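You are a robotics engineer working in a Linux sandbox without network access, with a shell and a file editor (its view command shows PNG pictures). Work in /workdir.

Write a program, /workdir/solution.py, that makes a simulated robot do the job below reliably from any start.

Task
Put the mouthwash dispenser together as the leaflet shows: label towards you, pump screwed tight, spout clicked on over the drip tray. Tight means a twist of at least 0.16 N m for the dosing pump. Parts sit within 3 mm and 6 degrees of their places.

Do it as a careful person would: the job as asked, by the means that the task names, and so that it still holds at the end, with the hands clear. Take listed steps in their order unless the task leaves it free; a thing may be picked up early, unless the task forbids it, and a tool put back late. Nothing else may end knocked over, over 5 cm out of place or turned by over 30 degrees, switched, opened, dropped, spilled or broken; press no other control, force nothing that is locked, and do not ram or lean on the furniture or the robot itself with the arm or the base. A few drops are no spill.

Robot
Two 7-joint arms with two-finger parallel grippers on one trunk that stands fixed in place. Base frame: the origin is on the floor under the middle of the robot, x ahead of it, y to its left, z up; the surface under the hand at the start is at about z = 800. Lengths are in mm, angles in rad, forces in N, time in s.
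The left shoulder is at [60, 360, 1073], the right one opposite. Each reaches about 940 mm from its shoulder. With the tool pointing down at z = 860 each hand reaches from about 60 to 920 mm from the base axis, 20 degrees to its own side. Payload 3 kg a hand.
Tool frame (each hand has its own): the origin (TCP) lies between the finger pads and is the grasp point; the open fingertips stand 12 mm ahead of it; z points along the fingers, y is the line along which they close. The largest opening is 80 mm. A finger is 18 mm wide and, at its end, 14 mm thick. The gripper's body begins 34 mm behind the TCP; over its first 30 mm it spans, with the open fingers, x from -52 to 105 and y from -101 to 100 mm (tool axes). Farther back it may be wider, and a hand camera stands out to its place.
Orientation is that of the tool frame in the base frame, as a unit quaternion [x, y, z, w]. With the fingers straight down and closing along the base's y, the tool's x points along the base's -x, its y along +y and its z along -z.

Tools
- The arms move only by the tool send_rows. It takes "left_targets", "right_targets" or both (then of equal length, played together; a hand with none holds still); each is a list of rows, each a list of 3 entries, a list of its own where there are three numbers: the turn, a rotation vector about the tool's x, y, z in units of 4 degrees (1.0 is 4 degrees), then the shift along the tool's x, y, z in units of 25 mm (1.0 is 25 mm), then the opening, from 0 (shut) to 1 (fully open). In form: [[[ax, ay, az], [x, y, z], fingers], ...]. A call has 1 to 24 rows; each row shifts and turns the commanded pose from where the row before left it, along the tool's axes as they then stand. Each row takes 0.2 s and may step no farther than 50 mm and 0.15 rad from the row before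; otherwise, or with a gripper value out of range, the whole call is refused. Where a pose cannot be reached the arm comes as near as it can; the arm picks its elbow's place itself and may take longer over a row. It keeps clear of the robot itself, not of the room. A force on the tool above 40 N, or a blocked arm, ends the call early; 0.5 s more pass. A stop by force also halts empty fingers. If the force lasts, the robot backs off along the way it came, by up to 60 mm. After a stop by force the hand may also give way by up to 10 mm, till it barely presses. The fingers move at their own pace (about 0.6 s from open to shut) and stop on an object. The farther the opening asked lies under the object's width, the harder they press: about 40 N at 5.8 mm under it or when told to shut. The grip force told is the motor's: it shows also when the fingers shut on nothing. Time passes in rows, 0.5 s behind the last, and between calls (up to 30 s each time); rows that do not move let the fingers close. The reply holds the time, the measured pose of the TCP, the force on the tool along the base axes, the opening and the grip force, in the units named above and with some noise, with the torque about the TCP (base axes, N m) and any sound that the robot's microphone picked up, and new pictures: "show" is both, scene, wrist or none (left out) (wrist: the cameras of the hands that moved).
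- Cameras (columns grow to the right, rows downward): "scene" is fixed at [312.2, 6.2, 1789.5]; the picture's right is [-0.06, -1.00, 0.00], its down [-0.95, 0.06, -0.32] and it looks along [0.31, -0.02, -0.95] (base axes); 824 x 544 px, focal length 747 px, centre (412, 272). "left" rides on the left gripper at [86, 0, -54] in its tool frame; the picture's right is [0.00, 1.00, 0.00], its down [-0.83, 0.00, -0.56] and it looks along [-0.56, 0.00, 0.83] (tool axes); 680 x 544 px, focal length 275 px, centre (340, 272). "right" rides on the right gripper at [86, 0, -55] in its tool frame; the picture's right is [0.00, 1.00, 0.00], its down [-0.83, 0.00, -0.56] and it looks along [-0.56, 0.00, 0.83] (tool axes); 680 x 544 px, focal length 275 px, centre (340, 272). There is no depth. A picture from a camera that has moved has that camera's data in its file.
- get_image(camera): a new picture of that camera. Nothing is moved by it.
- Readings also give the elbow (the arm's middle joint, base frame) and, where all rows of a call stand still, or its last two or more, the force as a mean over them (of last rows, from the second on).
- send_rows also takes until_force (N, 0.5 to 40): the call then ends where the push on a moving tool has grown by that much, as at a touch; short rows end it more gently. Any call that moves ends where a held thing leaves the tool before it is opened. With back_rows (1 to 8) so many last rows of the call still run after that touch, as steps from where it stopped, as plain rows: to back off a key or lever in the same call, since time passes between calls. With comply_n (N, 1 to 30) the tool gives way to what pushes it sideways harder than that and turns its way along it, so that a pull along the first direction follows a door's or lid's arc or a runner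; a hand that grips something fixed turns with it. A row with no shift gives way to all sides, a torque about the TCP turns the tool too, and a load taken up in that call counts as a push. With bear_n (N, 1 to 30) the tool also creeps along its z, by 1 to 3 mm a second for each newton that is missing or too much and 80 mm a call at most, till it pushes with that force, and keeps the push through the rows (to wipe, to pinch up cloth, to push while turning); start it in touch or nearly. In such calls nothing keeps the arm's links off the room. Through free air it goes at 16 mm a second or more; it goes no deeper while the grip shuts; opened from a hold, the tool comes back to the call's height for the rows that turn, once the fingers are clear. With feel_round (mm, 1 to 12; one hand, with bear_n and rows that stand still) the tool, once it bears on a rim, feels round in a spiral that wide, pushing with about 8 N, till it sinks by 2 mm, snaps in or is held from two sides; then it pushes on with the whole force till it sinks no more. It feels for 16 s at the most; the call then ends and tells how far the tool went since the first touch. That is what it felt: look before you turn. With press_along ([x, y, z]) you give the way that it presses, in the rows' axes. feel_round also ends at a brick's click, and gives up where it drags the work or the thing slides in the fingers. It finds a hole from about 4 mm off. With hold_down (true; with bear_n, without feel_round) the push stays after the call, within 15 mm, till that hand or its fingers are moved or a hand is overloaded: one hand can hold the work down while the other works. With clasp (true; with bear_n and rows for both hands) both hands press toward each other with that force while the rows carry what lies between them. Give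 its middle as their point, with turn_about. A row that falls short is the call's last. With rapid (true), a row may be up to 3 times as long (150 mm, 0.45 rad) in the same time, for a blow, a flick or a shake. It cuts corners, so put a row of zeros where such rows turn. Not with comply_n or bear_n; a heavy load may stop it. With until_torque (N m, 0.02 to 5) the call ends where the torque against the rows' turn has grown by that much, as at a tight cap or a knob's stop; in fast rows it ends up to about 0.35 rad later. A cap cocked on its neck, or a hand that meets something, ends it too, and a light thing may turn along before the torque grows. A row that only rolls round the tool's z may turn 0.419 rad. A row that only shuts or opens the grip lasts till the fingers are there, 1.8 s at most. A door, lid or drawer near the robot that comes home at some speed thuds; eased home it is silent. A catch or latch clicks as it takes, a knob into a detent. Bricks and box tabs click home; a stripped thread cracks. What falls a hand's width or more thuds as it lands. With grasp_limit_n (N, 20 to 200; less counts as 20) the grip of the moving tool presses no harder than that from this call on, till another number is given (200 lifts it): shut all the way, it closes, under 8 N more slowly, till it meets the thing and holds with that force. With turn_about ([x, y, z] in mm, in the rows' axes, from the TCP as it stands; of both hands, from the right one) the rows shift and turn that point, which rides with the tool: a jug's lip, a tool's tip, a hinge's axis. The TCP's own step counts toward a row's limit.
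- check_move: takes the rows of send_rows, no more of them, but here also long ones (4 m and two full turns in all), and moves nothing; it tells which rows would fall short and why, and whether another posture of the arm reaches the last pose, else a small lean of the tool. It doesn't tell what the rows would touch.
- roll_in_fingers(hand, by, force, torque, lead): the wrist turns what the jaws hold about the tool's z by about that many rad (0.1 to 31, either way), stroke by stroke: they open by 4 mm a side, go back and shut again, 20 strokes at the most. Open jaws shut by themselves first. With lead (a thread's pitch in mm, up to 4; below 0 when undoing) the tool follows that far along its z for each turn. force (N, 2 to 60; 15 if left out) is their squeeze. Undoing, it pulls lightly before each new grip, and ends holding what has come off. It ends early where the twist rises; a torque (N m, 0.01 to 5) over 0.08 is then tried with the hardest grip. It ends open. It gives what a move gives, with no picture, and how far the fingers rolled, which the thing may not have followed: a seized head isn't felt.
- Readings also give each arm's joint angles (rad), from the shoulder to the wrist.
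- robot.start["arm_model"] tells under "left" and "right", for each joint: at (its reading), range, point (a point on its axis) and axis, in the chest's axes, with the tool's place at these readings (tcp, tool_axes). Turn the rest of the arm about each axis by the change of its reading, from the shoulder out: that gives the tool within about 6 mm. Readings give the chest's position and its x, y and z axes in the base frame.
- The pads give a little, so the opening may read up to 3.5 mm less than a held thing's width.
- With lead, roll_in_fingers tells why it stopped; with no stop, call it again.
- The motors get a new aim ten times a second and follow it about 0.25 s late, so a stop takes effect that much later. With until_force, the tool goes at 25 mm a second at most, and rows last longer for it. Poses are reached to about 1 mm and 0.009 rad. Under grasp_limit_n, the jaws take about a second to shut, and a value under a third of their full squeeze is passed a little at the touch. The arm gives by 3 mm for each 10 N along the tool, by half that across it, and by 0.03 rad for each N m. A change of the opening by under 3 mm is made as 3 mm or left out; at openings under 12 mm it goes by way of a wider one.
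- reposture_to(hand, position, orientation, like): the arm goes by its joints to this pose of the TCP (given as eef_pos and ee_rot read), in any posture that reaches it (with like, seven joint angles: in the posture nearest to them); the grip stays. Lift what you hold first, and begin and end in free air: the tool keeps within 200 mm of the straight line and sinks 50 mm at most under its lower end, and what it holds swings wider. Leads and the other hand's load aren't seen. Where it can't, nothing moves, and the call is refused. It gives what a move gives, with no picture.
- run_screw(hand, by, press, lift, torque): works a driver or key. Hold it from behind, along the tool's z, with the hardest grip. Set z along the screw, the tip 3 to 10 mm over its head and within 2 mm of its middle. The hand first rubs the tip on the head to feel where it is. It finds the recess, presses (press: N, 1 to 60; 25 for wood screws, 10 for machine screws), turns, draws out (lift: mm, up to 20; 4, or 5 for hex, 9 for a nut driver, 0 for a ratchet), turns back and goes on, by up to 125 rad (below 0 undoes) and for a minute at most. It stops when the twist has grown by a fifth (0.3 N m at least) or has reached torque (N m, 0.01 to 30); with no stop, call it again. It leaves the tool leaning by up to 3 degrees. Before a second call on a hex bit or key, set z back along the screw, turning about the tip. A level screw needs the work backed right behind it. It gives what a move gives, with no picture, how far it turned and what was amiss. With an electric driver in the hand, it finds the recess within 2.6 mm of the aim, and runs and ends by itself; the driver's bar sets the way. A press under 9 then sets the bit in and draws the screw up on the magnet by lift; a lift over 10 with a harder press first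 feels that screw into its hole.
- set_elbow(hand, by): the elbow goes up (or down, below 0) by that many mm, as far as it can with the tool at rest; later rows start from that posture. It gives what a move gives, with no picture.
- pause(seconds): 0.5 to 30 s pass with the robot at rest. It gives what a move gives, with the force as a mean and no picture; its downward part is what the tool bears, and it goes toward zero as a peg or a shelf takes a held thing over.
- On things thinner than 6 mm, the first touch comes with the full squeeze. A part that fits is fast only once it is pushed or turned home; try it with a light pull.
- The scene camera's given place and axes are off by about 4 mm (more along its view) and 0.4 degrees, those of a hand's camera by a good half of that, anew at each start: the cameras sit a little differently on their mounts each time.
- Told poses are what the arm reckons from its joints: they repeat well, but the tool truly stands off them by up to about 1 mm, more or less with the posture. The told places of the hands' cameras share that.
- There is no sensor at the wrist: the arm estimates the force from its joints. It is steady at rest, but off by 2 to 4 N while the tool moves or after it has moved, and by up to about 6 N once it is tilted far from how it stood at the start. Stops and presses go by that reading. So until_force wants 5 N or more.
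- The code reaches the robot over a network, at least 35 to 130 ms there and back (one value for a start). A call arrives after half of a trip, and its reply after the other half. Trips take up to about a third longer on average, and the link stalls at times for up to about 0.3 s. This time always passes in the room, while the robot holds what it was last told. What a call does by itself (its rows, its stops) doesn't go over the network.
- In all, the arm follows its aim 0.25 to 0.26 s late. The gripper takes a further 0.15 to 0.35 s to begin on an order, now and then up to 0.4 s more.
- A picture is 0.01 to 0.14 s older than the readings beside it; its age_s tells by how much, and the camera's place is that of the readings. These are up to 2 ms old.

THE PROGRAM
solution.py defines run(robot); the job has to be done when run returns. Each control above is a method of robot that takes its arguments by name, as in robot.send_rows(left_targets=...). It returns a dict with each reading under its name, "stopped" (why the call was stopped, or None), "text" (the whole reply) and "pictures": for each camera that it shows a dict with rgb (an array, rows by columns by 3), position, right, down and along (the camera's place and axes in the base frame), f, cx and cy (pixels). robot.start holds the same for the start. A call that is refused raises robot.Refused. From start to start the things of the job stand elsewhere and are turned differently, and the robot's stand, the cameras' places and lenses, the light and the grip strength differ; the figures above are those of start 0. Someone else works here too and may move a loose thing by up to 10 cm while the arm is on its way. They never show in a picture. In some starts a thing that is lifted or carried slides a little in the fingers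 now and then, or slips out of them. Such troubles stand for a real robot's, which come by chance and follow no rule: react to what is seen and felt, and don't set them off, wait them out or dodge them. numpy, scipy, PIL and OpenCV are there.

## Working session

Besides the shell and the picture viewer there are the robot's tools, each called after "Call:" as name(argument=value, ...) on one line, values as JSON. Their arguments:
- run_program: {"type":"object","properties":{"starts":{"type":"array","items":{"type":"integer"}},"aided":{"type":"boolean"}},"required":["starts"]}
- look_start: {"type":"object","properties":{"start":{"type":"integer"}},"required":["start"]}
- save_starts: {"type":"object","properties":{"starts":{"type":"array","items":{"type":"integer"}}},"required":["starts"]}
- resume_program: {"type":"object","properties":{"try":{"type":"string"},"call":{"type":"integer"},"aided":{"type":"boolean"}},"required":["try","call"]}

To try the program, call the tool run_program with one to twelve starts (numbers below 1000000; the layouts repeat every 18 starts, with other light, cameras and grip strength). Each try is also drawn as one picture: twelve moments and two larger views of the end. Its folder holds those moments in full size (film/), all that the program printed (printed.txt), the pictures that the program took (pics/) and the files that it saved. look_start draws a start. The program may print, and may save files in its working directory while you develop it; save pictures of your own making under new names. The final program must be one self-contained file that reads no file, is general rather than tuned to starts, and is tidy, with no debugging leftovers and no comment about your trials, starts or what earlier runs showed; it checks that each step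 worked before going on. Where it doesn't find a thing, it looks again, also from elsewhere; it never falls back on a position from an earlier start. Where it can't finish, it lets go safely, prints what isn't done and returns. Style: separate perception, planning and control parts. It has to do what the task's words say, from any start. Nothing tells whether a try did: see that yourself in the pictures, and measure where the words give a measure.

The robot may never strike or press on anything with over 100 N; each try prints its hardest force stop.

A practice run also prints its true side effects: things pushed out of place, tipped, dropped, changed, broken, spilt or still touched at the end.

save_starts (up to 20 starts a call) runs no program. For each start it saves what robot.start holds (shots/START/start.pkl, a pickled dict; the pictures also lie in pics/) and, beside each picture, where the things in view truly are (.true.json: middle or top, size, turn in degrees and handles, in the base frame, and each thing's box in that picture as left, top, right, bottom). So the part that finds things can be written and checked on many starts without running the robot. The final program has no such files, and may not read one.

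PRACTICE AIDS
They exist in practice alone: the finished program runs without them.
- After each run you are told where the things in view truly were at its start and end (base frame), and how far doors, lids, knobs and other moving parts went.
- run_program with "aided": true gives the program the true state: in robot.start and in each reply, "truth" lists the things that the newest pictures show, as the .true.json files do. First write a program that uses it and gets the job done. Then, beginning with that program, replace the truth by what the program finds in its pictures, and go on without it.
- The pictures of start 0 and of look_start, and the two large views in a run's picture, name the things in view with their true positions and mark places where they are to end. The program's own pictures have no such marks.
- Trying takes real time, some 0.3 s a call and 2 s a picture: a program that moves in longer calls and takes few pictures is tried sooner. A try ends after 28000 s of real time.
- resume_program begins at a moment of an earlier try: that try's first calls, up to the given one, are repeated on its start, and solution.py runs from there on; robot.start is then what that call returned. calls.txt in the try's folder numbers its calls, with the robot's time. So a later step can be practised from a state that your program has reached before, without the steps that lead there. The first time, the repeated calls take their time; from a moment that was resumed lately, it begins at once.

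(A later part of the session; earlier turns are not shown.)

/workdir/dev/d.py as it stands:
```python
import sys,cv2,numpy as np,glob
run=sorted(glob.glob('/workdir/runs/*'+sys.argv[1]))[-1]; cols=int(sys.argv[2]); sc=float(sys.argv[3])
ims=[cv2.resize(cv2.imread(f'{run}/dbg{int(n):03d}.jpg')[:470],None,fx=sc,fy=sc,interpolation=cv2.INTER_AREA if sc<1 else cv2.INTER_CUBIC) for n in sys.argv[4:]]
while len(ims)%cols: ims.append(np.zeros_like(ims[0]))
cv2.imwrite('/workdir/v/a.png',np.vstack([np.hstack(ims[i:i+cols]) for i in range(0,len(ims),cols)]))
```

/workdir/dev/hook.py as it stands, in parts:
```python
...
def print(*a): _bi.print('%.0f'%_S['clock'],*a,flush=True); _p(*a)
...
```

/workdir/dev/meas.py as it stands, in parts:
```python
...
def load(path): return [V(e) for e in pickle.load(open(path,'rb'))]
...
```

View /workdir/v/a.png

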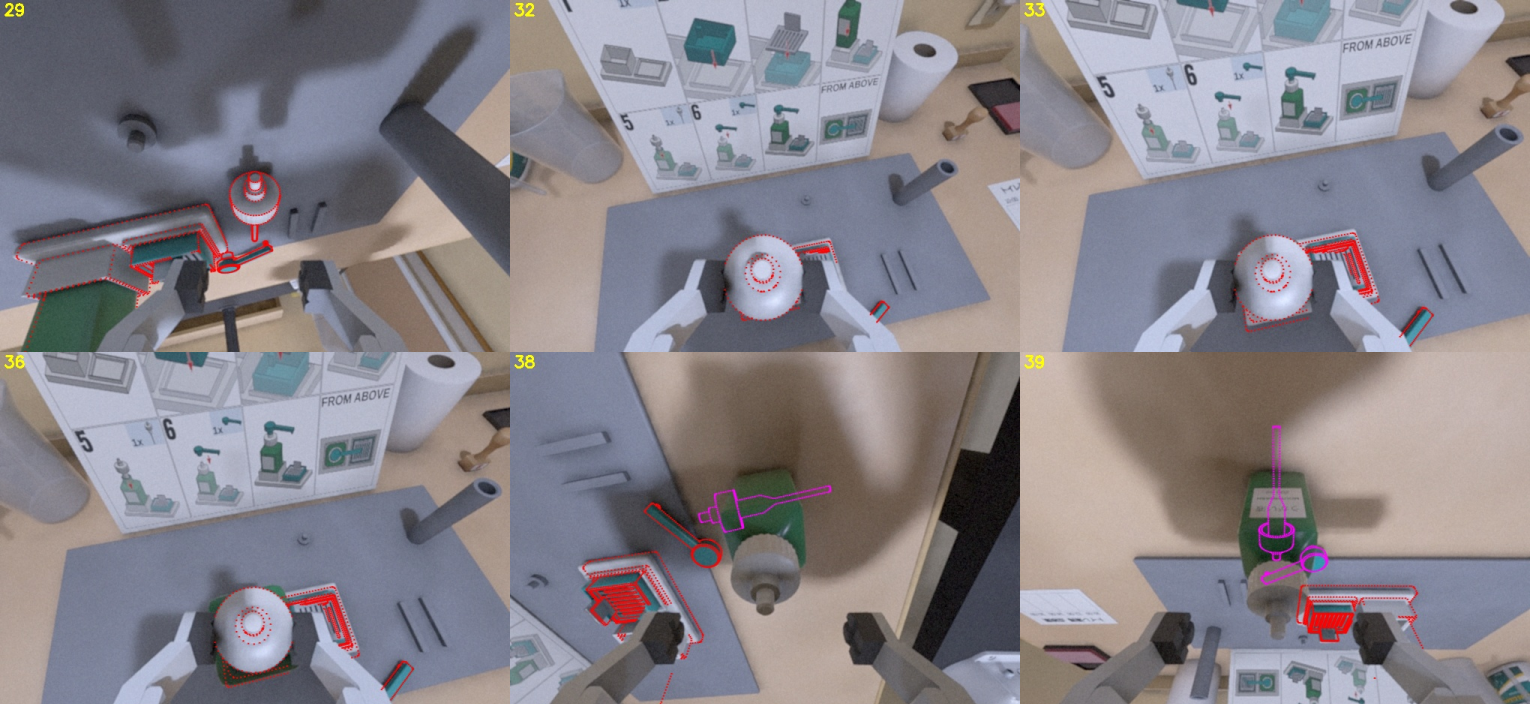

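```bash
cd /workdir; t(){ awk -v a=$2 -v b=$3 '$1>=a && $1<=b' runs/023_start$1/trace.txt | grep -v "off seat" | cut -c1-220; }; t 92 0 200;  t 92 460 1000
```

```text
   47   find stand False [699.8  -9.2 830.6] tilt 0 13s 0.62 0.10 0.12 0.11
   64   look 9 r [699.8   5.3 967.5] head 80 lean 0 | stand? 0.71 [-0.2  0.8  0.6]
   69   look 10 r [689.9  -7.8 968.9] head 0 lean 10 | stand? 0.66 [-0.2  0.8  0.6]
   74   look 11 r [708.4 -46.6 962.9] head -80 lean 10 | stand? 0.55 [-0.2  0.8  0.6]
   74   find stand True [700.5  -9.1 829.8] tilt 0 5s 0.67
   74   find bottle True [ 744.  -151.6  864.8] tilt 0 4s 0.01 0.75 0.47
   74   find tray True [778.5 207.8 820.8] tilt 1 5s 0.00 0.79 0.77
   74   find grate True [754.8 112.5 820.6] tilt 0 10s 0.78 0.42 0.46
   74   find pump False [ 787.1 -266.9  821.4] tilt 80 22s 0.64 0.17 -0.04 0.02 0.64 0.22 0.30 0.25 0.64
  113   look 12 r [ 791.2 -228.7  955.9] head 80 lean 10 | bottle 0.81 [ 0.   0.4 -0.4], pump? 0.76 [ 0.1  1.1 -0.6]
  118   look 13 r [ 776.7 -264.8  958.5] head 0 lean 10 | bottle 0.73 [ 0.1  0.2 -0.4], pump? 0.56 [ 0.1  1.1 -0.6]
  123   look 14 r [ 792.6 -280.8  959.6] head -80 lean 0 | bottle 0.51 [ 0.1  0.2 -0.4], pump? 0.61 [ 0.1  1.1 -0.6]
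  123   find pump True [ 787.  -266.9  821.1] tilt 80 7s 0.67 0.68
  123   find spout True [ 841.7 -234.8  817.4] tilt 8 10s 0.76 0.77
  123 TAKE tray
  123    plan tray 28 holds; lS 0.0(0.0 w56), lS 0.5(0.3 w56), lS 1.3(0.6 w56), lS 1.5(1.0 w56)
  150   look 15 l [778.  208.1 902.1] head 14 lean 1 | tray 0.79 [-0.6  0.3  0.5], grate 0.85 [-0.5  0.7  0.3]
  153   look 16 l [778.3 208.2 861.2] head 14 lean 0 | tray 0.81 [ 0.7  0.6 -2.4], grate 0.78 [-0.7  0.6  0. ]
  160    jaws 0 -> 55.4
  162   look 17 l [780.1 209.5 846.6] head 14 lean 2 | grate 0.78 [-0.4  0.8 -0. ], tray 0.69 [ 1.   1.4 -2.5]
  162    plan tray 1 holds; lS 0.2(0.0 w55)
  166    stop: the held thing left the tool; the commanded p  [748.5 107.8 910.9] F [ 3.3 -1.6 -0.2] w 0.9
  166 Setback: the left hand was stopped: stopped in row 11 (left hand): the held thing left the tool; the commanded pose is now the measured one.
  167    jaws 0 -> 0.0
  170 Setback: the tray slipped out of the jaws.
  176   look 18 l [749.1 125.  959. ] head 80 lean 0 | stand 0.81 [ 0.2  0.5 -0.1], grate 0.54 [-0.4  0.6 -0.1], tray? 0.26 [ -7.5 -29.1  -8.5]
  182   look 19 l [741.1 110.2 959.9] head 0 lean 10 | stand 0.81 [-0.2  0.6 -0.4], grate 0.44 [-0.5  0.6 -0.1], tray? 0.26 [ -7.5 -29.1  -8.5]
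  188   look 20 l [753.8  92.5 959.5] head -80 lean 0 | grate? 0.28 [-0.5  0.6 -0.1], tray? 0.29 [ -7.5 -29.1  -8.5]
  188   find tray True [756.2 137.1 830.4] tilt 147 30s 0.00 0.33 0.33 0.33 0.33 0.32 -0.09 0.00 0.34 0.34 0.34 0.77 0.34
  462   look 46 r [650.4 -44.7 975.5] head 20 lean 20 | 
  467   look 47 r [ 738.6 -164.9 1013.8] head 85 lean 0 | 
  467   find grate False [754.5 112.6 819.9] tilt 0 121s 0.21 -0.14 -0.31 0.31 0.17 0.11 0.21 0.14 0.31 0.14 0.32 0.14
  467 Setback: the grate is not in sight.
  467   find grate False [754.5 112.6 819.9] tilt 0 118s 0.21 -0.14 -0.31 0.31 0.17 0.11 0.21 0.14 0.31 0.14 0.32 0.14
  506   look 48 l [758.5 153.3 949.5] head 80 lean 10 | stand 0.84 [ 0.1  0.7 -0.1], grate? 0.63 [-0.5  0.6 -0.1], tray 0.83 [ 0.   0.9 -1.6]
  512   look 49 l [747.4 114.9 956.5] head 0 lean 10 | stand 0.78 [0.6 0.7 0. ], grate? 0.61 [-0.5  0.6 -0.1], tray 0.70 [ 0.2  1.  -1.5]
  517   look 50 l [759.5  97.1 955.7] head -80 lean 0 | grate? 0.60 [-0.5  0.6 -0.1], tray 0.79 [ 0.5  0.5 -1.5]
  517   find grate False [ 765.8 -442.9  828.5] tilt 105 116s 0.22 0.21 0.12 -0.11 -0.20 0.18 0.19 0.35 0.11 0.21 0.34 0.01 0.31 0.02
  557   look 51 r [ 765.8 -428.8  966. ] head 80 lean 0 | grate? 0.10 [  10.8 -554.9    8.5]
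  562   look 52 r [ 756.7 -440.8  966.6] head 0 lean 10 | grate? 0.14 [  10.8 -554.9    8.5]
  567   look 53 r [ 770.7 -456.4  966. ] head -80 lean 0 | grate? 0.19 [  10.8 -554.9    8.5]
  567   find grate True [754.9 107.4 820.8] tilt 3 120s 0.28 0.22 -0.25 0.27 0.50 0.36 0.25 0.09 0.24 0.24 0.11 0.28 0.25 0.25
  567 TAKE tray
  567    plan tray 17 holds; lH 22.7(3.8 w56), lH 22.7(3.8 w56), lH 22.7(3.8 w56), lH 22.7(3.8 w56)
  607   look 54 l [758.5 141.3 905.7] head 66 lean 4 | stand 0.55 [0.4 0.5 0.2], grate 0.79 [-0.1  1.3 -1.4], tray 0.76 [ 0.2  0.6 -1.5]
  610   look 55 l [756.9 138.9 865.1] head 66 lean 3 | stand 0.82 [0.4 0.5 0.2], grate 0.68 [-0.   1.1 -1.2], tray 0.74 [ 0.2  0.6 -1.6]
  617    jaws 0 -> 55.7
  619   look 56 l [757.1 139.1 852.9] head 66 lean 3 | stand 0.65 [0.4 0.5 0.2], grate 0.70 [-0.   1.1 -0.7], tray 0.81 [-0.1  0.3 -1.3]
  619    plan tray 1 holds; lH 18.9(0.0 w56), lH 18.9(0.0 w56), lH 19.0(0.0 w56), lH 19.0(0.0 w56)
  625 HAND OVER tray [624.4  -2.2 906.6] head 52 lean 79 [616.6 -16.4 910.2] head -8 lean 70
  626   look 57 l [624.4  -2.3 906.7] head 52 lean 79 | stand 0.56 [0.4 0.5 0.2], tray 0.81 [ 0.6 -0.1 -0.5]
  637    jaws 0 -> 55.4
  638    jaws 66 -> 65.8
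  641   look 58 r [616.9 -16.4 910.1] head -7 lean 70 | stand 0.51 [0.4 0.5 0.1], tray 0.58 [ 1.3  0.2 -0.4]
  641    plan tray 1 holds; rS 0.7(0.0 w55), rS 0.7(0.0 w55)
  648    not reachable right right hand would fall short: row 22, 23, 24 (row 22: joint 1 at its end (1 is at the shoulder); short by 4.0 mm and 0.0 rad; another posture of the arm reaches the last pose)
  648    not reachable right right hand would fall short: row 20, 21, 22, 23, 24 (row 20: joint 1 at its end (1 is at the shoulder); short by 19.0 mm and 0.035 rad; another posture of the arm reaches the last pose)
  648    not reachable right right hand would fall short: row 23, 24 (row 23: joint 1 at its end (1 is at the shoulder); short by 18.0 mm and 0.0 rad; another posture of the arm reaches the last pose)
  648    not reachable right right hand would fall short: row 16, 17, 18, 19, 20, 21, 22, 23 (row 16: joint 1, 7 at its end (1 is at the shoulder); short by 6.0 mm and 0.122 rad; another posture of the arm reaches the la
  648    not reachable right right hand would fall short: row 17, 18, 19, 20, 21, 22, 23, 24 (row 17: joint 1, 7 at its end (1 is at the shoulder); short by 6.0 mm and 0.122 rad; another posture of the arm reaches the la
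  648    not reachable right right hand would fall short: row 15, 16, 17, 18, 19, 20, 21, 22 (row 15: joint 1, 7 at its end (1 is at the shoulder); short by 3.0 mm and 0.07 rad; another posture of the arm reaches the las
  648   look 59 r [616.9 -16.4 910.1] head -7 lean 70 | stand 0.51 [0.4 0.5 0.1], tray 0.58 [ 1.3  0.2 -0.4]
  648 PUT ASIDE
  658    stop: the force on the tool changed by as much as w  [ 522.5 -119.7  829.7] F [-0.4  0.   0.1] w 55.4
  659    stop: the force on the tool changed by as much as w  [ 522.5 -119.5  829.5] F [0.4 0.1 0.7] w 55.4
  660    jaws 65 -> 65.5
  662 Setback: the tray couldn't be brought to its seat with that grip.
  668   look 60 r [ 525.7 -105.3  953.3] head 80 lean 0 | tray? 0.48 [-1.6 -0.7  5.1]
  673   look 61 r [ 515.2 -117.3  954.1] head 0 lean 10 | tray? 0.48 [-1.6 -0.7  5.1]
  678   look 62 r [ 534.5 -156.6  949.8] head -80 lean 10 | tray? 0.44 [-1.6 -0.7  5.1]
  678   find tray True [ 527.9 -119.   810.8] tilt 7 19s 0.00 0.61 0.61 0.61 0.61 0.61 0.00 -0.24 0.81 0.81
  678 TAKE tray
  678    plan tray 110 holds; lS 0.4(0.2 w56), lS 0.6(0.4 w56), lS 0.7(0.6 w56), rS 1.3(0.7 w56)
  709   look 63 l [ 532.5 -117.5  893. ] head 171 lean 5 | tray 0.64 [-0.9  0.4 -2.2]
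  711   look 64 l [ 532.4 -119.4  850.8] head 171 lean 12 | tray 0.62 [-1.   0.4 -1.6]
  718    jaws 0 -> 55.4
  720   look 65 l [ 530.1 -118.3  840.5] head 171 lean 12 | tray 0.62 [-0.1  0.6 -0.5]
  720    plan tray 1 holds; lS 0.2(0.0 w55)
  729 SEAT tray
  729   look 66 l [700.4 -45.1 862.6] head -90 lean 12 | stand 0.71 [ 0.5  0.8 -0.1], bottle 0.41 [ 1.1  1.2 -0.1], tray 0.68 [  0.8   7.4 -15.4]
  729 Setback: the tray is no longer lined up.
  732   look 67 l [700.4 -45.1 862.6] head -90 lean 12 | stand 0.72 [ 0.4  0.9 -0.1], bottle 0.38 [ 1.1  1.2 -0.1], tray 0.70 [  0.8   7.4 -15.3]
  732    plan tray 1 holds; lp 11.1(0.0 w55), lp 12.0(0.0 w55), lp 12.2(0.0 w55)
  737    stop: the held thing left the tool; the commanded p  [693.3 203.  859.8] F [-1.2 -2.  -0.6] w 0.9
  737 Setback: the left hand was stopped: stopped in row 17 (left hand): the held thing left the tool; the commanded pose is now the measured one.
  738    jaws 0 -> 0.0
  741 Setback: the tray slipped out of the jaws.
  750   look 68 l [698.4 234.8 949.9] head 80 lean 10 | grate 0.79 [ 0.4  0.9 -0.7], tray? 0.44 [-0.3 -5.2 -1.2]
  755   look 69 l [686.2 198.4 954.8] head 0 lean 10 | tray? 0.41 [-0.3 -5.2 -1.2]
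  760   look 70 l [698.1 180.  955.5] head -80 lean 0 | tray? 0.49 [-0.3 -5.2 -1.2]
  760   find tray True [694.3 201.3 819.4] tilt 2 17s -0.01 0.63 0.63 0.63 0.63 0.63 0.13 -0.47 0.82 0.82
  760 TAKE tray
  760    plan tray 69 holds; lS 0.5(0.3 w56), lS 0.5(0.4 w56), lS 0.5(0.4 w56), lS 1.5(0.9 w56)
  782   look 71 l [682.4 204.2 900.6] head -1 lean 11 | tray 0.60 [ 0.4  0.4 -0.7]
  785   look 72 l [687.8 202.7 860.5] head -1 lean 11 | grate 0.61 [ 0.6  0.7 -0.3], tray 0.60 [ 0.6  0.6 -0.7]
  792    jaws 0 -> 55.4
  794   look 73 l [694.3 202.1 849.7] head -1 lean 12 | grate 0.65 [ 0.8  0.8 -0.1], tray 0.63 [ 0.6  0.8 -0.4]
  794    plan tray 1 holds; lS 0.2(0.0 w55)
  802 SEAT tray
  802   look 74 l [701.7 -45.3 863.8] head -90 lean 11 | stand 0.81 [ 0.5  0.9 -0.1], bottle 0.40 [ 1.1  1.2 -0.1], tray 0.67 [  0.7   4.1 -18.2]
  802 Setback: the tray is no longer lined up.
  802   look 75 l [701.7 -45.3 863.8] head -90 lean 11 | stand 0.81 [ 0.5  0.9 -0.1], bottle 0.40 [ 1.1  1.2 -0.1], tray 0.67 [  0.7   4.1 -18.2]
  802 PUT ASIDE
  814    stop: the force on the tool changed by as much as w  [ 526.5 -124.4  823.5] F [-0.2 -2.9  1. ] w 55.4
  815    stop: the force on the tool changed by as much as w  [ 526.6 -124.5  823.2] F [ 1.3 -2.3  1.4] w 55.4
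  816    jaws 65 -> 65.5
  826   look 76 l [541.8 -84.5 954.5] head 65 lean 10 | tray? 0.42 [ 0.5  3.7 13.1]
  831   look 77 l [ 518.4 -118.9  960.6] head 0 lean 10 | tray? 0.36 [ 0.5  3.7 13.1]
  836   look 78 l [ 531.2 -136.6  959.6] head -80 lean 0 | tray? 0.43 [ 0.5  3.7 13.1]
  836   find tray True [ 527.1 -124.3  809.7] tilt 6 17s 0.00 0.55 0.55 0.55 0.55 0.55 -0.68 -0.06 0.80 0.80
  836 TAKE tray
  836    plan tray 110 holds; lS 0.4(0.3 w56), lS 0.6(0.5 w56), lS 0.6(0.5 w56), rS 1.4(0.8 w56)
  858   look 79 l [ 535.1 -119.9  892. ] head -180 lean 8 | tray 0.65 [-1.2  0.2 -2.1]
  861   look 80 l [ 530.5 -123.6  850.5] head -180 lean 12 | tray 0.65 [-1.   0.8 -1.4]
  868    jaws 0 -> 55.4
  870   look 81 l [ 528.5 -122.9  840.5] head 180 lean 12 | tray 0.65 [-1.4  1.2 -0.7]
  870    plan tray 1 holds; lS 0.2(0.0 w55)
  878 SEAT tray
  878   look 82 l [700.2 -45.  862.5] head -90 lean 12 | stand 0.79 [ 0.4  0.7 -0.1], bottle 0.44 [ 1.1  1.2 -0.1], tray 0.65 [ 0.3 -0.5 -0.7]
  887    jaws 65 -> 65.5
  890   look 83 l [700.1 -34.  902.9] head -90 lean 11 | stand 0.79 [ 0.4  0.9 -0.1], tray 0.57 [ 0.4  0.2 -0.2]
  890 TAKE grate
  890    plan grate 17 holds; lS 3.4(2.6 w3)
  898   look 84 l [734.2 112.9 899.3] head 91 lean 1 | stand 0.75 [0.5 0.8 0. ], grate 0.77 [ 0.5  0.8 -0. ]
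  901   look 85 l [733.8 112.3 860.1] head 91 lean 1 | stand 0.79 [0.6 0.7 0.1], grate 0.80 [0.3 0.9 0.1]
  908    jaws 0 -> 2.3
  910   look 86 l [734.  112.3 847.5] head 90 lean 1 | stand 0.77 [0.5 0.8 0.1], grate 0.84 [ 0.1  1.  -0.1]
  910    plan grate 1 holds; lS 1.1(0.0 w2)
  918 SEAT grate
  919   look 87 l [721.2 -45.  875.5] head -90 lean 1 | stand 0.82 [ 0.6  0.7 -0.1], bottle 0.84 [ 1.1  1.2 -0.1], tray 0.74, grate 0.86 [0.4 0.8 0.2]
  923   look 88 l [721.7 -45.5 881.7] head -90 lean 2 | stand 0.82 [ 0.6  0.7 -0.2], bottle 0.78 [ 1.1  1.2 -0.1], tray 0.71, grate 0.84 [0.8 1.  0.3]
  928    stop: the force on the tool changed by as much as w  [722.7 -45.  872.9] F [ 1.7 -2.   0.5] w 2.3
  930    stop: the force on the tool changed by as much as w  [722.4 -45.5 872.7] F [-0.1 -2.1  1.8] w 2.3
  947    feel_round [723.9 -44.6 872.6]
  948    stop: the force on the tool changed by as much as w  [724.1 -44.9 872.8] F [ 1.1 -2.   0.4] w 2.3
  949    stop: the force on the tool changed by as much as w  [724.2 -44.9 872.7] F [ 0.9 -3.8  1.8] w 2.3
  950 Setback: the grate didn't go in.
  951   look 89 l [724.1 -44.8 880.4] head -90 lean 2 | stand 0.80 [ 0.5  0.7 -0. ], bottle 0.59 [ 1.1  1.2 -0.1], tray 0.66, grate 0.86 [-0.   0.7  0.3]
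  951    plan grate 1 holds; lS 0.0(0.0 w2)
  953 SEAT grate
  953   look 90 l [721.9 -45.2 881.5] head -90 lean 2 | stand 0.82 [0.6 0.9 0.1], bottle 0.79 [ 1.1  1.2 -0.1], tray 0.69, grate 0.87 [0.8 1.3 0.4]
  959    stop: the force on the tool changed by as much as w  [722.6 -44.4 872.6] F [ 1.6 -2.3  1.2] w 2.3
  960    stop: the force on the tool changed by as much as w  [722.1 -44.8 872.6] F [ 2.2 -3.1  1.9] w 2.3
  977    feel_round [724.  -44.4 872.3]
  978    stop: the force on the tool changed by as much as w  [724.  -44.9 872.4] F [ 1.2 -3.1  1.2] w 2.3
  980    stop: the force on the tool changed by as much as w  [723.9 -44.3 872.4] F [ 1.  -3.5  0.9] w 2.3
  981 Setback: the grate didn't go in.
  981 PUT ASIDE
  989    stop: the force on the tool changed by as much as w  [ 545.1 -118.7  827.4] F [ 2.1 -3.5  1.9] w 2.3
  990    stop: the force on the tool changed by as much as w  [ 545.2 -118.7  827.4] F [ 1.9 -2.9  2. ] w 2.3
  991    jaws 12 -> 12.2
```

```bash
cd /workdir; python dev/d.py 023_start92 3 0.75 18 62 64 66 78 83; python - <<'E'
import pickle
log=pickle.load(open('/workdir/runs/023_start92/log.pkl','rb'))
for e in log:
    if e['n'] in (18,54,58,59,60,62,66,68,76,83,87): print(e['n'],e['truth'].get('drip tray'))
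E
```

```text
18 {'name': 'drip tray', 'centre': [756.0, 137.0, 832.0], 'size': [56.0, 56.0, 22.0], 'yaw': -114.0, 'tilt': 30, 'foot_top_z': [808.0, 856.0]}
54 {'name': 'drip tray', 'centre': [756.0, 137.0, 832.0], 'size': [56.0, 56.0, 22.0], 'yaw': -114.0, 'tilt': 30, 'foot_top_z': [808.0, 856.0]}
58 {'name': 'drip tray', 'centre': [622.0, -6.0, 907.0], 'size': [56.0, 56.0, 22.0], 'yaw': 105.0, 'tilt': 105, 'foot_top_z': [871.0, 942.0]}
59 {'name': 'drip tray', 'centre': [622.0, -6.0, 907.0], 'size': [56.0, 56.0, 22.0], 'yaw': 105.0, 'tilt': 105, 'foot_top_z': [871.0, 942.0]}
60 {'name': 'drip tray', 'centre': [527.0, -119.0, 811.0], 'size': [56.0, 56.0, 22.0], 'yaw': 81.0, 'tilt': 180, 'foot_top_z': [800.0, 822.0]}
62 {'name': 'drip tray', 'centre': [527.0, -119.0, 811.0], 'size': [56.0, 56.0, 22.0], 'yaw': 81.0, 'tilt': 180, 'foot_top_z': [800.0, 822.0]}
66 {'name': 'drip tray', 'centre': [700.0, -46.0, 851.0], 'size': [56.0, 56.0, 22.0], 'yaw': 180.0, 'tilt': 176, 'foot_top_z': [838.0, 864.0]}
68 {'name': 'drip tray', 'centre': [694.0, 201.0, 820.0], 'size': [56.0, 56.0, 22.0], 'yaw': 179.0, 'tilt': 180, 'foot_top_z': [809.0, 831.0]}
76 {'name': 'drip tray', 'centre': [526.0, -125.0, 811.0], 'size': [56.0, 56.0, 22.0], 'yaw': 90.0, 'tilt': 180, 'foot_top_z': [800.0, 822.0]}
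83 {'name': 'drip tray', 'centre': [700.0, -46.0, 834.0], 'size': [56.0, 56.0, 22.0], 'yaw': 180.0, 'tilt': 180, 'foot_top_z': [823.0, 845.0]}
87 {'name': 'drip tray', 'centre': [700.0, -46.0, 834.0], 'size': [56.0, 56.0, 22.0], 'yaw': 180.0, 'tilt': 180, 'foot_top_z': [823.0, 845.0]}
```

View /workdir/v/a.png

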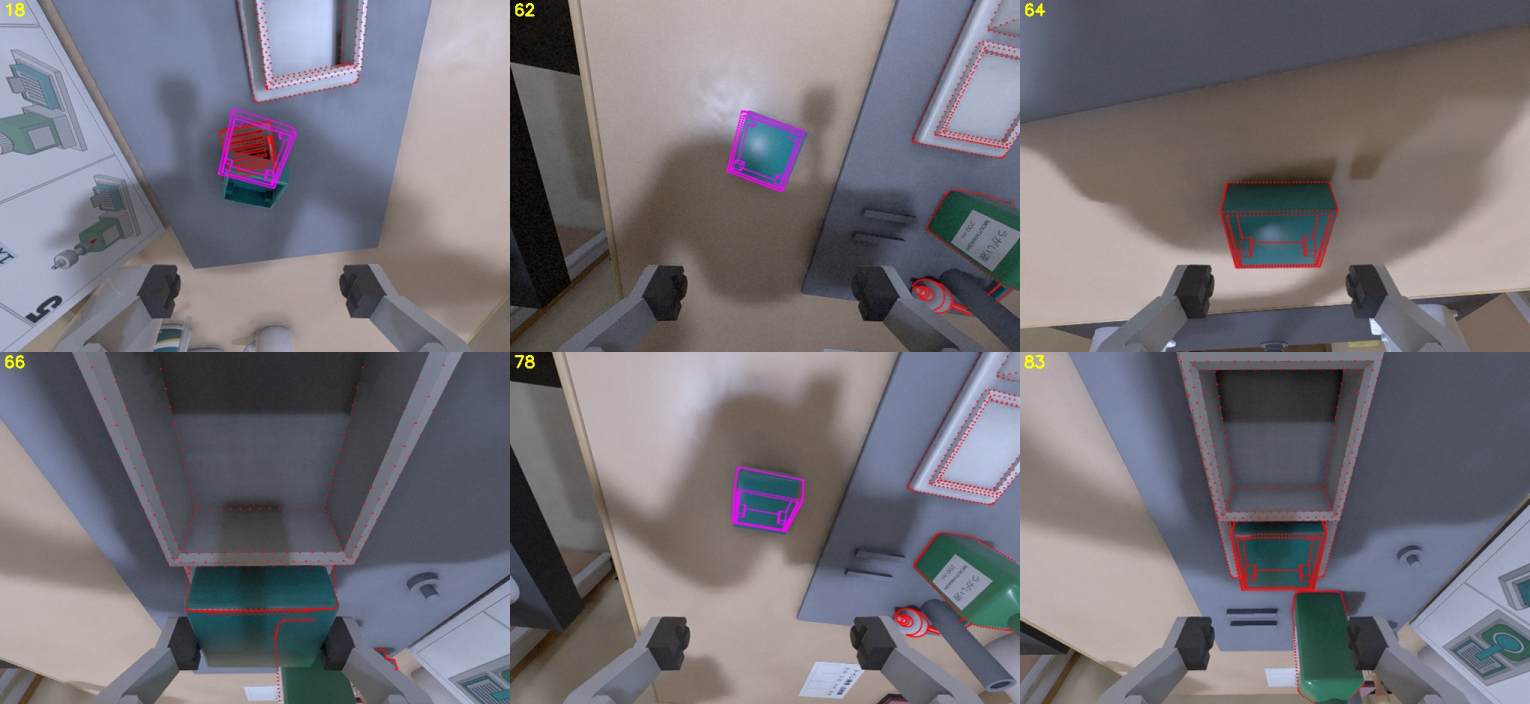

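```bash
cd /workdir; t(){ awk -v a=$2 -v b=$3 '$1>=a && $1<=b' runs/023_start$1/trace.txt | cut -c1-200; }; echo 88; t 88 205 740 | grep -v "off seat spout"; 
```

```text
88
  205   look 24 l [787.3 102.6 920. ] head 84 lean 15 | bottle 0.87 [ 0.3  0.4 -0.4]
  210    jaws 0 -> 51.4
  212   look 25 l [788.5 106.5 909. ] head 83 lean 14 | bottle 0.85 [ 0.5  0.2 -0.4]
  212    plan bottle 1 holds; lS 1.1(0.0 w51)
  214    stop: the held thing left the tool; the commanded p  [781.2  75.5 928.4] F [ 0.1  0.9 -0.2] w 38.1
  214 Setback: the left hand was stopped: stopped in row 6 (left hand): the held thing left the tool; the commanded pose is now the measured one.
  215    jaws 0 -> 26.6
  216 Setback: the bottle slid in the jaws.
  217   look 26 l [781.3  75.6 928.4] head 50 lean 9 | stand 0.46 [ 0.7 -0.5  0.5], bottle 0.77 [ 0.7  0.5 -2.1]
  217    plan bottle 1 holds; lS 0.7(0.0 w27)
  226 SEAT bottle
  227   look 27 l [748.8 -73.2 983.6] head -101 lean 11 | bottle 0.82 [-0.5 -0.1 -1.2]
  231   look 28 l [748.9 -75.3 983.3] head -100 lean 9 | bottle 0.83 [-0.2 -0.5 -0.5]
  238    off seat bottle 1.0 -1.1 0.3
  239    jaws 37 -> 36.5
  241   look 29 l [ 746.4  -64.5 1001.1] head -100 lean 9 | bottle 0.77 [0.5 1.1 0.1]
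  241 TAKE pump
  241    plan pump 57 holds; rS 4.5(1.0 w35), rS 4.5(1.0 w35), rS 4.9(1.0 w35), rS 5.8(2.2 w35)
  255   look 30 r [ 601.4 -327.4  879.5] head -172 lean 29 | pump 0.84 [ 0.9 -0.8 -0.7]
  258   look 31 r [ 621.7 -323.2  844.7] head -171 lean 29 | pump 0.75 [ 0.7 -1.  -0.6]
  265    jaws 0 -> 34.2
  267   look 32 r [ 626.1 -322.3  836.9] head -171 lean 29 | pump 0.81 [ 0.2 -1.3 -0.2]
  267    plan pump 1 holds; rS 3.5(0.0 w34), rS 3.5(0.0 w34), rS 3.9(0.0 w34)
  267   look 33 r [ 626.1 -322.3  836.9] head -171 lean 29 | pump 0.81 [ 0.2 -1.3 -0.2]
  267 PUT ASIDE
  279    stop: the force on the tool changed by as much as w  [ 540.7 -225.4  818.7] F [-1.7 -0.3  2.7] w 34.2
  280    stop: the force on the tool changed by as much as w  [ 540.6 -225.4  818.7] F [-2.7 -0.2  2. ] w 34.2
  281    jaws 44 -> 44.2
  283 Setback: the pump couldn't be brought to its seat with that grip.
  289   look 34 r [ 577.8 -199.9  941.1] head 80 lean 0 | pump? 0.09 [-7.3 16.6 -1.2]
  295   look 35 r [ 574.2 -218.7  943.4] head -0 lean 10 | pump? 0.12 [-7.3 16.6 -1.2]
  300   look 36 r [ 581.  -240.9  941.1] head -80 lean 0 | pump? 0.10 [-7.3 16.6 -1.2]
  300   find pump True [ 583.5 -237.2  813.1] tilt 80 5s 0.00 0.76 0.76
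  300 TAKE pump
  300    plan pump 134 holds; rS 4.4(0.9 w35), rS 4.4(0.9 w35), rS 4.4(0.9 w35), rS 5.0(2.5 w35)
  310   look 37 r [ 528.8 -258.8  887.4] head 22 lean 19 | pump 0.73 [ 0.5 -0.2  0.1]
  313   look 38 r [ 542.  -254.   849.6] head 22 lean 20 | pump 0.79 [ 0.5 -0.1  0.2]
  318    jaws 0 -> 34.6
  320   look 39 r [ 545.3 -252.5  838.9] head 22 lean 19 | pump 0.78 [ 0.5 -0.8 -0.2]
  320    plan pump 1 holds; rS 3.5(0.0 w35), rS 3.5(0.0 w35), rS 3.5(0.0 w35)
  327 SEAT pump
  328   look 40 r [ 750.4  -75.1 1049. ] head -90 lean 60 | pump 0.73 [ 0.5 -0.4  0.7]
  332   look 41 r [ 751.4  -75.2 1047.6] head -90 lean 60 | pump 0.74 [ 0.5 -0.6  1.4]
  339   look 42 r [751.6 -75.3 984.3] head -90 lean 60 | bottle 0.44, pump 0.74 [ 0.3 -1.   1.2]
  346    stop: the force on the tool changed by as much as w  [751.8 -75.6 944.8] F [-3.3  1.6  2.3] w 34.6
  347    stop: the force on the tool changed by as much as w  [751.7 -75.7 944.5] F [-2.9  1.2  2.3] w 34.6
  347    off seat pump 0.5 6.8 0.4
  350    stop: it sank and bears again, or is held from two   [750.4 -76.3 938.5] F [-2.2  1.7  2.9] w 34.6
  350    feel_round [750.4 -76.3 938.5]
  350    off seat pump 1.4 0.8 0.5
  351    stop: the force on the tool changed by as much as w  [750.5 -76.6 938.4] F [-2.2  1.6  3. ] w 34.6
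  351    off seat pump 1.6 0.7 0.4
  352    jaws 45 -> 44.5
  355   look 43 r [ 750.4 -128.4  967.5] head -90 lean 61 | bottle 0.65, pump 0.79 [ 0.5 -0.9  1.3]
  355 TIGHTEN
  364   look 44 r [751.2 -74.6 990.3] head 75 lean 0 | tray 0.59, grate 0.93, bottle 0.73, pump 0.63
  370    screw False None 5.917 [751.2 -78.4 937. ] 
  370    screw False None 6.266 [751.9 -78.4 937.1] 
  508    jaws 48 -> 48.0
  511   look 45 r [752.5 -79.  996.7] head -73 lean 1 | bottle 0.79, pump 0.67 [0.9 0.2 2. ]
  511 Setback: the pump is not screwed down yet.
  511    off seat pump 1.2 -4.5 0.5
  511 TIGHTEN
  511    not reachable right right hand would fall short: row 21 (row 21: joint 1 at its end (1 is at the shoulder); short by 3.0 mm and 0.122 rad; another posture of the arm reaches the last pose)
  511    not reachable right right hand would fall short: row 1, 2, 3, 4, 5, 6, 7, 8, 9, 10, 11, 12, 13, 14, 15, 16, 17, 18, 19, 20, 21, 22 (row 1: joint 1, 7 at its end (1 is at the shoulder); short 
  518   look 46 r [751.4 -72.9 985.6] head 75 lean 0 | tray 0.58, grate 0.93, bottle 0.80, pump 0.66
  525    screw True the twist at the wrist rose to the torque asked for 0.471 [750.8 -74.3 934.8] 
  541    jaws 48 -> 47.7
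  544   look 47 r [750.2 -74.7 995. ] head 96 lean 0 | tray 0.58, grate 0.86, bottle 0.83, pump 0.64 [ 1.2 -1.5  1.6]
  544    off seat pump 0.3 -4.9 0.6
  544 TAKE spout
  544    plan spout 14 holds; rS 2.2(1.6 w30), rS 3.2(2.6 w30), rS 5.3(5.1 w30), rS 5.3(3.4 w30)
  549   look 48 r [ 768.2 -349.7  896.6] head 154 lean 17 | spout 0.84 [ 0.4 -1.1 -0.8]
  552   look 49 r [ 779.9 -352.6  857.6] head 154 lean 18 | spout 0.84 [-0.  -1.2 -0.5]
  558    jaws 0 -> 29.0
  560   look 50 r [ 782.3 -353.1  848.1] head 154 lean 17 | spout 0.85 [-0.5 -1.4 -0.6]
  560    plan spout 1 holds; rS 0.5(0.0 w29)
  560    not reachable right right hand would fall short: row 15, 16, 17, 18, 19, 20, 21 (row 15: joint 1 at its end (1 is at the shoulder); short by 5.0 mm and 0.017 rad; another posture of the arm r
  560    not reachable right right hand would fall short: row 17, 18, 19, 20, 21, 22, 23 (row 17: joint 1 at its end (1 is at the shoulder); short by 4.0 mm and 0.017 rad; another posture of the arm r
  560    not reachable right right hand would fall short: row 14, 15, 16, 17, 18, 19, 20, 21, 22 (row 14: joint 1 at its end (1 is at the shoulder); short by 27.0 mm and 0.07 rad; another posture of t
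  560   look 51 r [ 782.3 -353.1  848.1] head 154 lean 17 | spout 0.85 [-0.5 -1.4 -0.6]
  560 PUT ASIDE
  570    stop: the force on the tool changed by as much as w  [ 555.1 -201.8  821.2] F [-1.7  0.2  1. ] w 28.6
  571    stop: the force on the tool changed by as much as w  [ 555.4 -202.2  821.2] F [-1.7 -0.1  1.6] w 28.6
  572    jaws 39 -> 38.7
  574 Setback: the spout couldn't be brought to its seat with that grip.
  580   look 52 r [ 577.  -199.8  937.7] head 80 lean 0 | spout? 0.42 [-2.3 -2.5 -1. ]
  585   look 53 r [ 573.2 -219.3  938.7] head 0 lean 10 | spout? 0.44 [-2.3 -2.5 -1. ]
  590   look 54 r [ 578.9 -240.9  937.8] head -80 lean 0 | spout? 0.53 [-2.3 -2.5 -1. ]
  590   find spout True [ 578.2 -218.4  808.4] tilt 8 9s 0.00 0.79 0.79
  590 TAKE spout
  590    plan spout 234 holds; rS 0.1(0.1 w30), rS 0.7(0.7 w30), rS 0.7(0.7 w30), rS 0.7(0.7 w30)
  609   look 55 r [ 564.2 -208.1  886.6] head 142 lean 8 | spout 0.84 [ 1.  -0.5 -0.5]
  612   look 56 r [ 560.3 -204.6  848.2] head 142 lean 7 | spout 0.84 [ 0.8 -0.4 -0.3]
  618    jaws 0 -> 29.0
  620   look 57 r [ 556.4 -202.6  836.2] head 143 lean 7 | spout 0.76 [-0.8 -0.4 -1. ]
  620    plan spout 1 holds; rS 0.0(0.0 w29)
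  620    not reachable right right hand would fall short: row 13, 14, 15, 16, 20 (row 13: joint 1 at its end (1 is at the shoulder); short by 13.0 mm and 0.035 rad; another posture of the arm reaches 
  620    not reachable right right hand would fall short: row 11, 12, 13, 14, 18 (row 11: joint 1 at its end (1 is at the shoulder); short by 15.0 mm and 0.035 rad; another posture of the arm reaches 
  620    not reachable right right hand would fall short: row 22 (row 22: joint 1 at its end (1 is at the shoulder); short by 36.0 mm and 0.0 rad; another posture of the arm reaches the last pose)
  620   look 58 r [ 556.4 -202.6  836.2] head 143 lean 7 | spout 0.76 [-0.8 -0.4 -1. ]
  620 PUT ASIDE
  628    stop: the force on the tool changed by as much as w  [ 554.7 -205.1  817.4] F [-1.7 -0.6  1.5] w 29.0
  629    stop: the force on the tool changed by as much as w  [ 554.7 -205.2  817.4] F [-1.9 -0.8  2.2] w 29.0
  630    jaws 39 -> 38.9
  632 Setback: the spout couldn't be brought to its seat with that grip.
  638   look 59 r [ 578.1 -200.   938.6] head 80 lean 0 | spout? 0.60 [-0.4 -0.  -0.5]
  643   look 60 r [ 573.4 -220.2  939.2] head 0 lean 10 | spout? 0.58 [-0.4 -0.  -0.5]
  648   look 61 r [ 580.1 -240.5  938.1] head -80 lean 0 | spout? 0.73 [-0.4 -0.  -0.5]
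  648   find spout True [ 576.7 -221.5  808.8] tilt 7 8s 0.00 0.78 0.78
  648 TAKE spout
  648    plan spout 235 holds; rS 0.7(0.7 w30), rS 0.7(0.7 w30), rS 0.7(0.7 w30), rS 0.7(0.6 w30)
  666   look 62 r [ 562.7 -211.6  887.9] head 124 lean 7 | spout 0.83 [ 0.5 -0.6 -0.3]
  668   look 63 r [ 558.4 -207.4  848. ] head 124 lean 7 | spout 0.82 [ 0.3 -0.4 -0.1]
  674    jaws 0 -> 29.0
  677   look 64 r [ 554.5 -204.9  836. ] head 124 lean 7 | spout 0.71 [-0.1  1.7 -0.8]
  677    plan spout 1 holds; rS 0.0(0.0 w29)
  677    not reachable right right hand would fall short: row 11, 12, 13 (row 11: joint 1 at its end (1 is at the shoulder); short by 6.0 mm and 0.017 rad; another posture of the arm reaches the last 
  681 SEAT spout
  682   look 65 r [751.  -75.1 986.2] head 69 lean 1 | tray 0.57, grate 0.91, bottle 0.72, pump 0.65, spout 0.78 [ 2.   0.6 -0.2]
  687   look 66 r [751.8 -76.2 985.2] head 69 lean 1 | stand 0.79 [ 1.  -1.2  0.7], tray 0.57, grate 0.92, bottle 0.72, pump 0.64, spout 0.78 [ 1.5  0.4 -0.8]
  691    stop: the force on the tool changed by as much as w  [751.1 -75.8 973.8] F [-1.   0.9  2.2] w 29.0
  693    stop: the force on the tool changed by as much as w  [750.8 -75.3 973.6] F [-2.6  0.7 -0.4] w 29.0
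  695    stop: it sank and bears again, or is held from two   [751.2 -74.9 965.9] F [-3.   0.3  1.4] w 29.0
  695    feel_round [751.2 -74.9 965.9]
  703    stop:  snap [751.8 -74.  964.4] F [-4.6 -0.3 22.8] w 29.0
  706    jaws 39 -> 39.0
  708   look 67 r [ 750.9  -76.2 1027. ] head 70 lean 2 | pump 0.62, spout 0.87 [ 1.3 -0.3 -0.3]
  708 INSPECT
  714   look 68 r [ 753.2  -90.5 1018.6] head 80 lean 0 | pump 0.60, spout 0.81
  720   look 69 r [ 749.9 -109.5 1021.4] head -0 lean 10 | bottle 0.71, pump 0.74, spout 0.79
  726   look 70 r [ 755.5 -131.3 1018.9] head -80 lean 0 | bottle 0.88, pump 0.58, spout 0.79
  732 The dispenser is put together.
  732 real 1768 s
```

```bash
cd /workdir; t(){ awk -v a=$2 -v b=$3 '$1>=a && $1<=b' runs/023_start$1/trace.txt | cut -c1-200; }; echo 85; t 85 405 470;  echo 89; t 89 250 310; echo 90; t 90 338 360; echo 94; t 94 300 325; t 89 425 468
```

```text
85
  406   look 43 r [ 681.4 -230.   858. ] head 136 lean 19 | spout 0.86 [-0.1  0.  -0.2]
  413    jaws 0 -> 29.0
  415   look 44 r [ 684.1 -232.2  846.8] head 137 lean 19 | spout 0.86 [-0.2 -0.   0.5]
  415    plan spout 1 holds; rS 0.6(0.0 w29)
  419 SEAT spout
  420   look 45 r [549.9 -75.4 988. ] head 126 lean 24 | bottle 0.77, pump 0.69, spout 0.78 [ 0.6 -0.4  0.6]
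  424   look 46 r [549.5 -74.2 986.8] head 126 lean 24 | bottle 0.77, pump 0.64, spout 0.78 [ 0.2 -0.2  0.5]
  431    stop: the force on the tool changed by as much as w  [549.3 -74.5 968.1] F [0.5 0.1 1.9] w 29.0
  431    off seat spout 0.1 1.2 0.3
  437    stop:  snap [549.9 -73.2 966.5] F [-0.3 -1.9 19.7] w 28.7
  440    jaws 39 -> 38.8
  442   look 47 r [ 532.6  -55.8 1024.4] head 125 lean 24 | pump 0.27, spout? 0.67 [-0.1 -1.   3.3]
  442 Setback: the spout doesn't sit right.
  448   look 48 r [ 558.9  -62.5 1087.2] head 80 lean 10 | spout? 0.65 [-0.1 -1.   3.3]
  454   look 49 r [ 545.6 -103.  1092.7] head -0 lean 10 | spout? 0.39 [-0.1 -1.   3.3]
  459   look 50 r [ 555.5 -142.7 1086.6] head -80 lean 10 | spout? 0.67 [-0.1 -1.   3.3]
  459    off seat spout 0.9 -0.7 2.4
  459    off seat spout 3.5 1.2 42.0
  459   find spout True [ 549.2 -101.6  959. ] tilt 2 8s 0.74 0.45
  459    off seat spout 0.9 -0.7 2.4
  459 INSPECT
89
  250    stop: the force on the tool changed by as much as w  [446.3 -35.1 820.2] F [ 1.2  1.5 -0.4] w 34.1
  251    jaws 44 -> 44.0
  254   look 33 l [449.  -34.2 880. ] head -150 lean 3 | pump 0.77 [-0.8 -0.1 -0.8]
  254 TAKE pump
  254    plan pump 157 holds; lS 3.2(1.6 w35), lS 3.2(1.6 w35), lS 3.2(1.6 w35), lS 3.3(0.9 w35)
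  258   look 34 l [405.9 -58.3 872.9] head -150 lean 40 | pump 0.64 [-0.6 -0.  -0.7]
  260   look 35 l [427.9 -45.4 842.7] head -150 lean 40 | pump 0.69 [-0.6 -0.1 -0.7]
  266    jaws 0 -> 34.1
  269   look 36 l [431.2 -42.6 837.1] head -149 lean 40 | pump 0.73 [-1.1 -0.7 -0.3]
  269    plan pump 1 holds; lS 1.6(0.0 w34), lS 1.6(0.0 w34), lS 1.6(0.0 w34)
  274 SEAT pump
  274   look 37 l [ 649.3  123.8 1049.5] head -75 lean 41 | bottle 0.50, pump 0.64 [-0.5 -0.6 -0.9]
  274 Setback: the pump is no longer lined up.
  277   look 38 l [ 649.3  123.8 1049.5] head -75 lean 41 | bottle 0.50, pump 0.65 [-0.7 -0.7 -0.9]
  277    plan pump 1 holds; lS 0.0(0.0 w34), lS 0.0(0.0 w34), lS 0.0(0.0 w34)
  282 SEAT pump
  282   look 39 l [ 647.3  126.3 1058.5] head -0 lean 3 | pump 0.67 [-0.1  0.2 -0.5]
  286   look 40 l [ 645.3  126.7 1058.3] head -0 lean 2 | pump 0.69 [-0.8 -0.3 -0.8]
  294   look 41 l [645.3 126.3 994.1] head -0 lean 2 | bottle 0.57, pump 0.67 [-0.5 -0.6 -0.9]
  301    stop: the force on the tool changed by as much as w  [647.5 125.9 952.7] F [ 1.2  1.1 -0.6] w 34.4
  303    off seat pump 0.5 -0.1 0.1
  304    jaws 44 -> 44.6
  307   look 42 l [ 647.9  126.4 1005.7] head -1 lean 2 | bottle 0.63, pump 0.60 [ 0.5 -0.8 -0.3]
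  307    off seat pump 0.2 -0.3 1.2
  307 TIGHTEN
90
  342    feel_round [597.   76.9 904.9]
  342    off seat bottle 1.8 -0.1 2.3
  343    off seat bottle 1.9 -0.3 2.3
  345    jaws 62 -> 61.3
  346 Setback: the left hand fell short by 9 mm.
  346 TAKE pump
  346    plan pump 9 holds; rp 19.7(6.2 w35), rp 19.7(6.2 w35), rp 19.7(6.2 w35), rp 21.8(7.2 w35)
94
  308    feel_round [699.2 -32.9 940.2]
  308    off seat pump 1.0 -0.5 0.5
  310    off seat pump 1.4 -0.9 0.5
  311    jaws 45 -> 44.5
  313 Setback: the right hand fell short by 8 mm.
  313 TIGHTEN
  323   look 34 l [699.9 -25.  989.7] head -75 lean 0 | bottle 0.62, pump 0.60
  428    stop: the force on the tool changed by as much as w  [649.1 125.4 971.3] F [ 0.4  1.5 -0.8] w 28.8
  428    off seat spout 0.6 2.5 0.4
  435    stop:  snap [650.1 124.8 969.6] F [-2.9  2.1 17.6] w 28.8
  437    jaws 39 -> 38.8
  440   look 50 l [ 634.4  108.3 1025.9] head -128 lean 22 | pump 0.72, spout 0.66 [ 0.5 -1.   1.6]
  440    off seat spout 0.5 1.5 0.7
  440 INSPECT
  450   look 51 l [ 655.6  132.  1015.8] head 80 lean 10 | bottle 0.68, pump 0.53, spout 0.74
  457   look 52 l [ 645.5   90.6 1022.4] head -0 lean 10 | bottle 0.66, pump 0.60, spout 0.83
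  463   look 53 l [ 654.4   70.2 1021.3] head -80 lean 0 | bottle 0.69, pump 0.58, spout 0.72
  468 The dispenser is put together.
  468 real 1315 s
```

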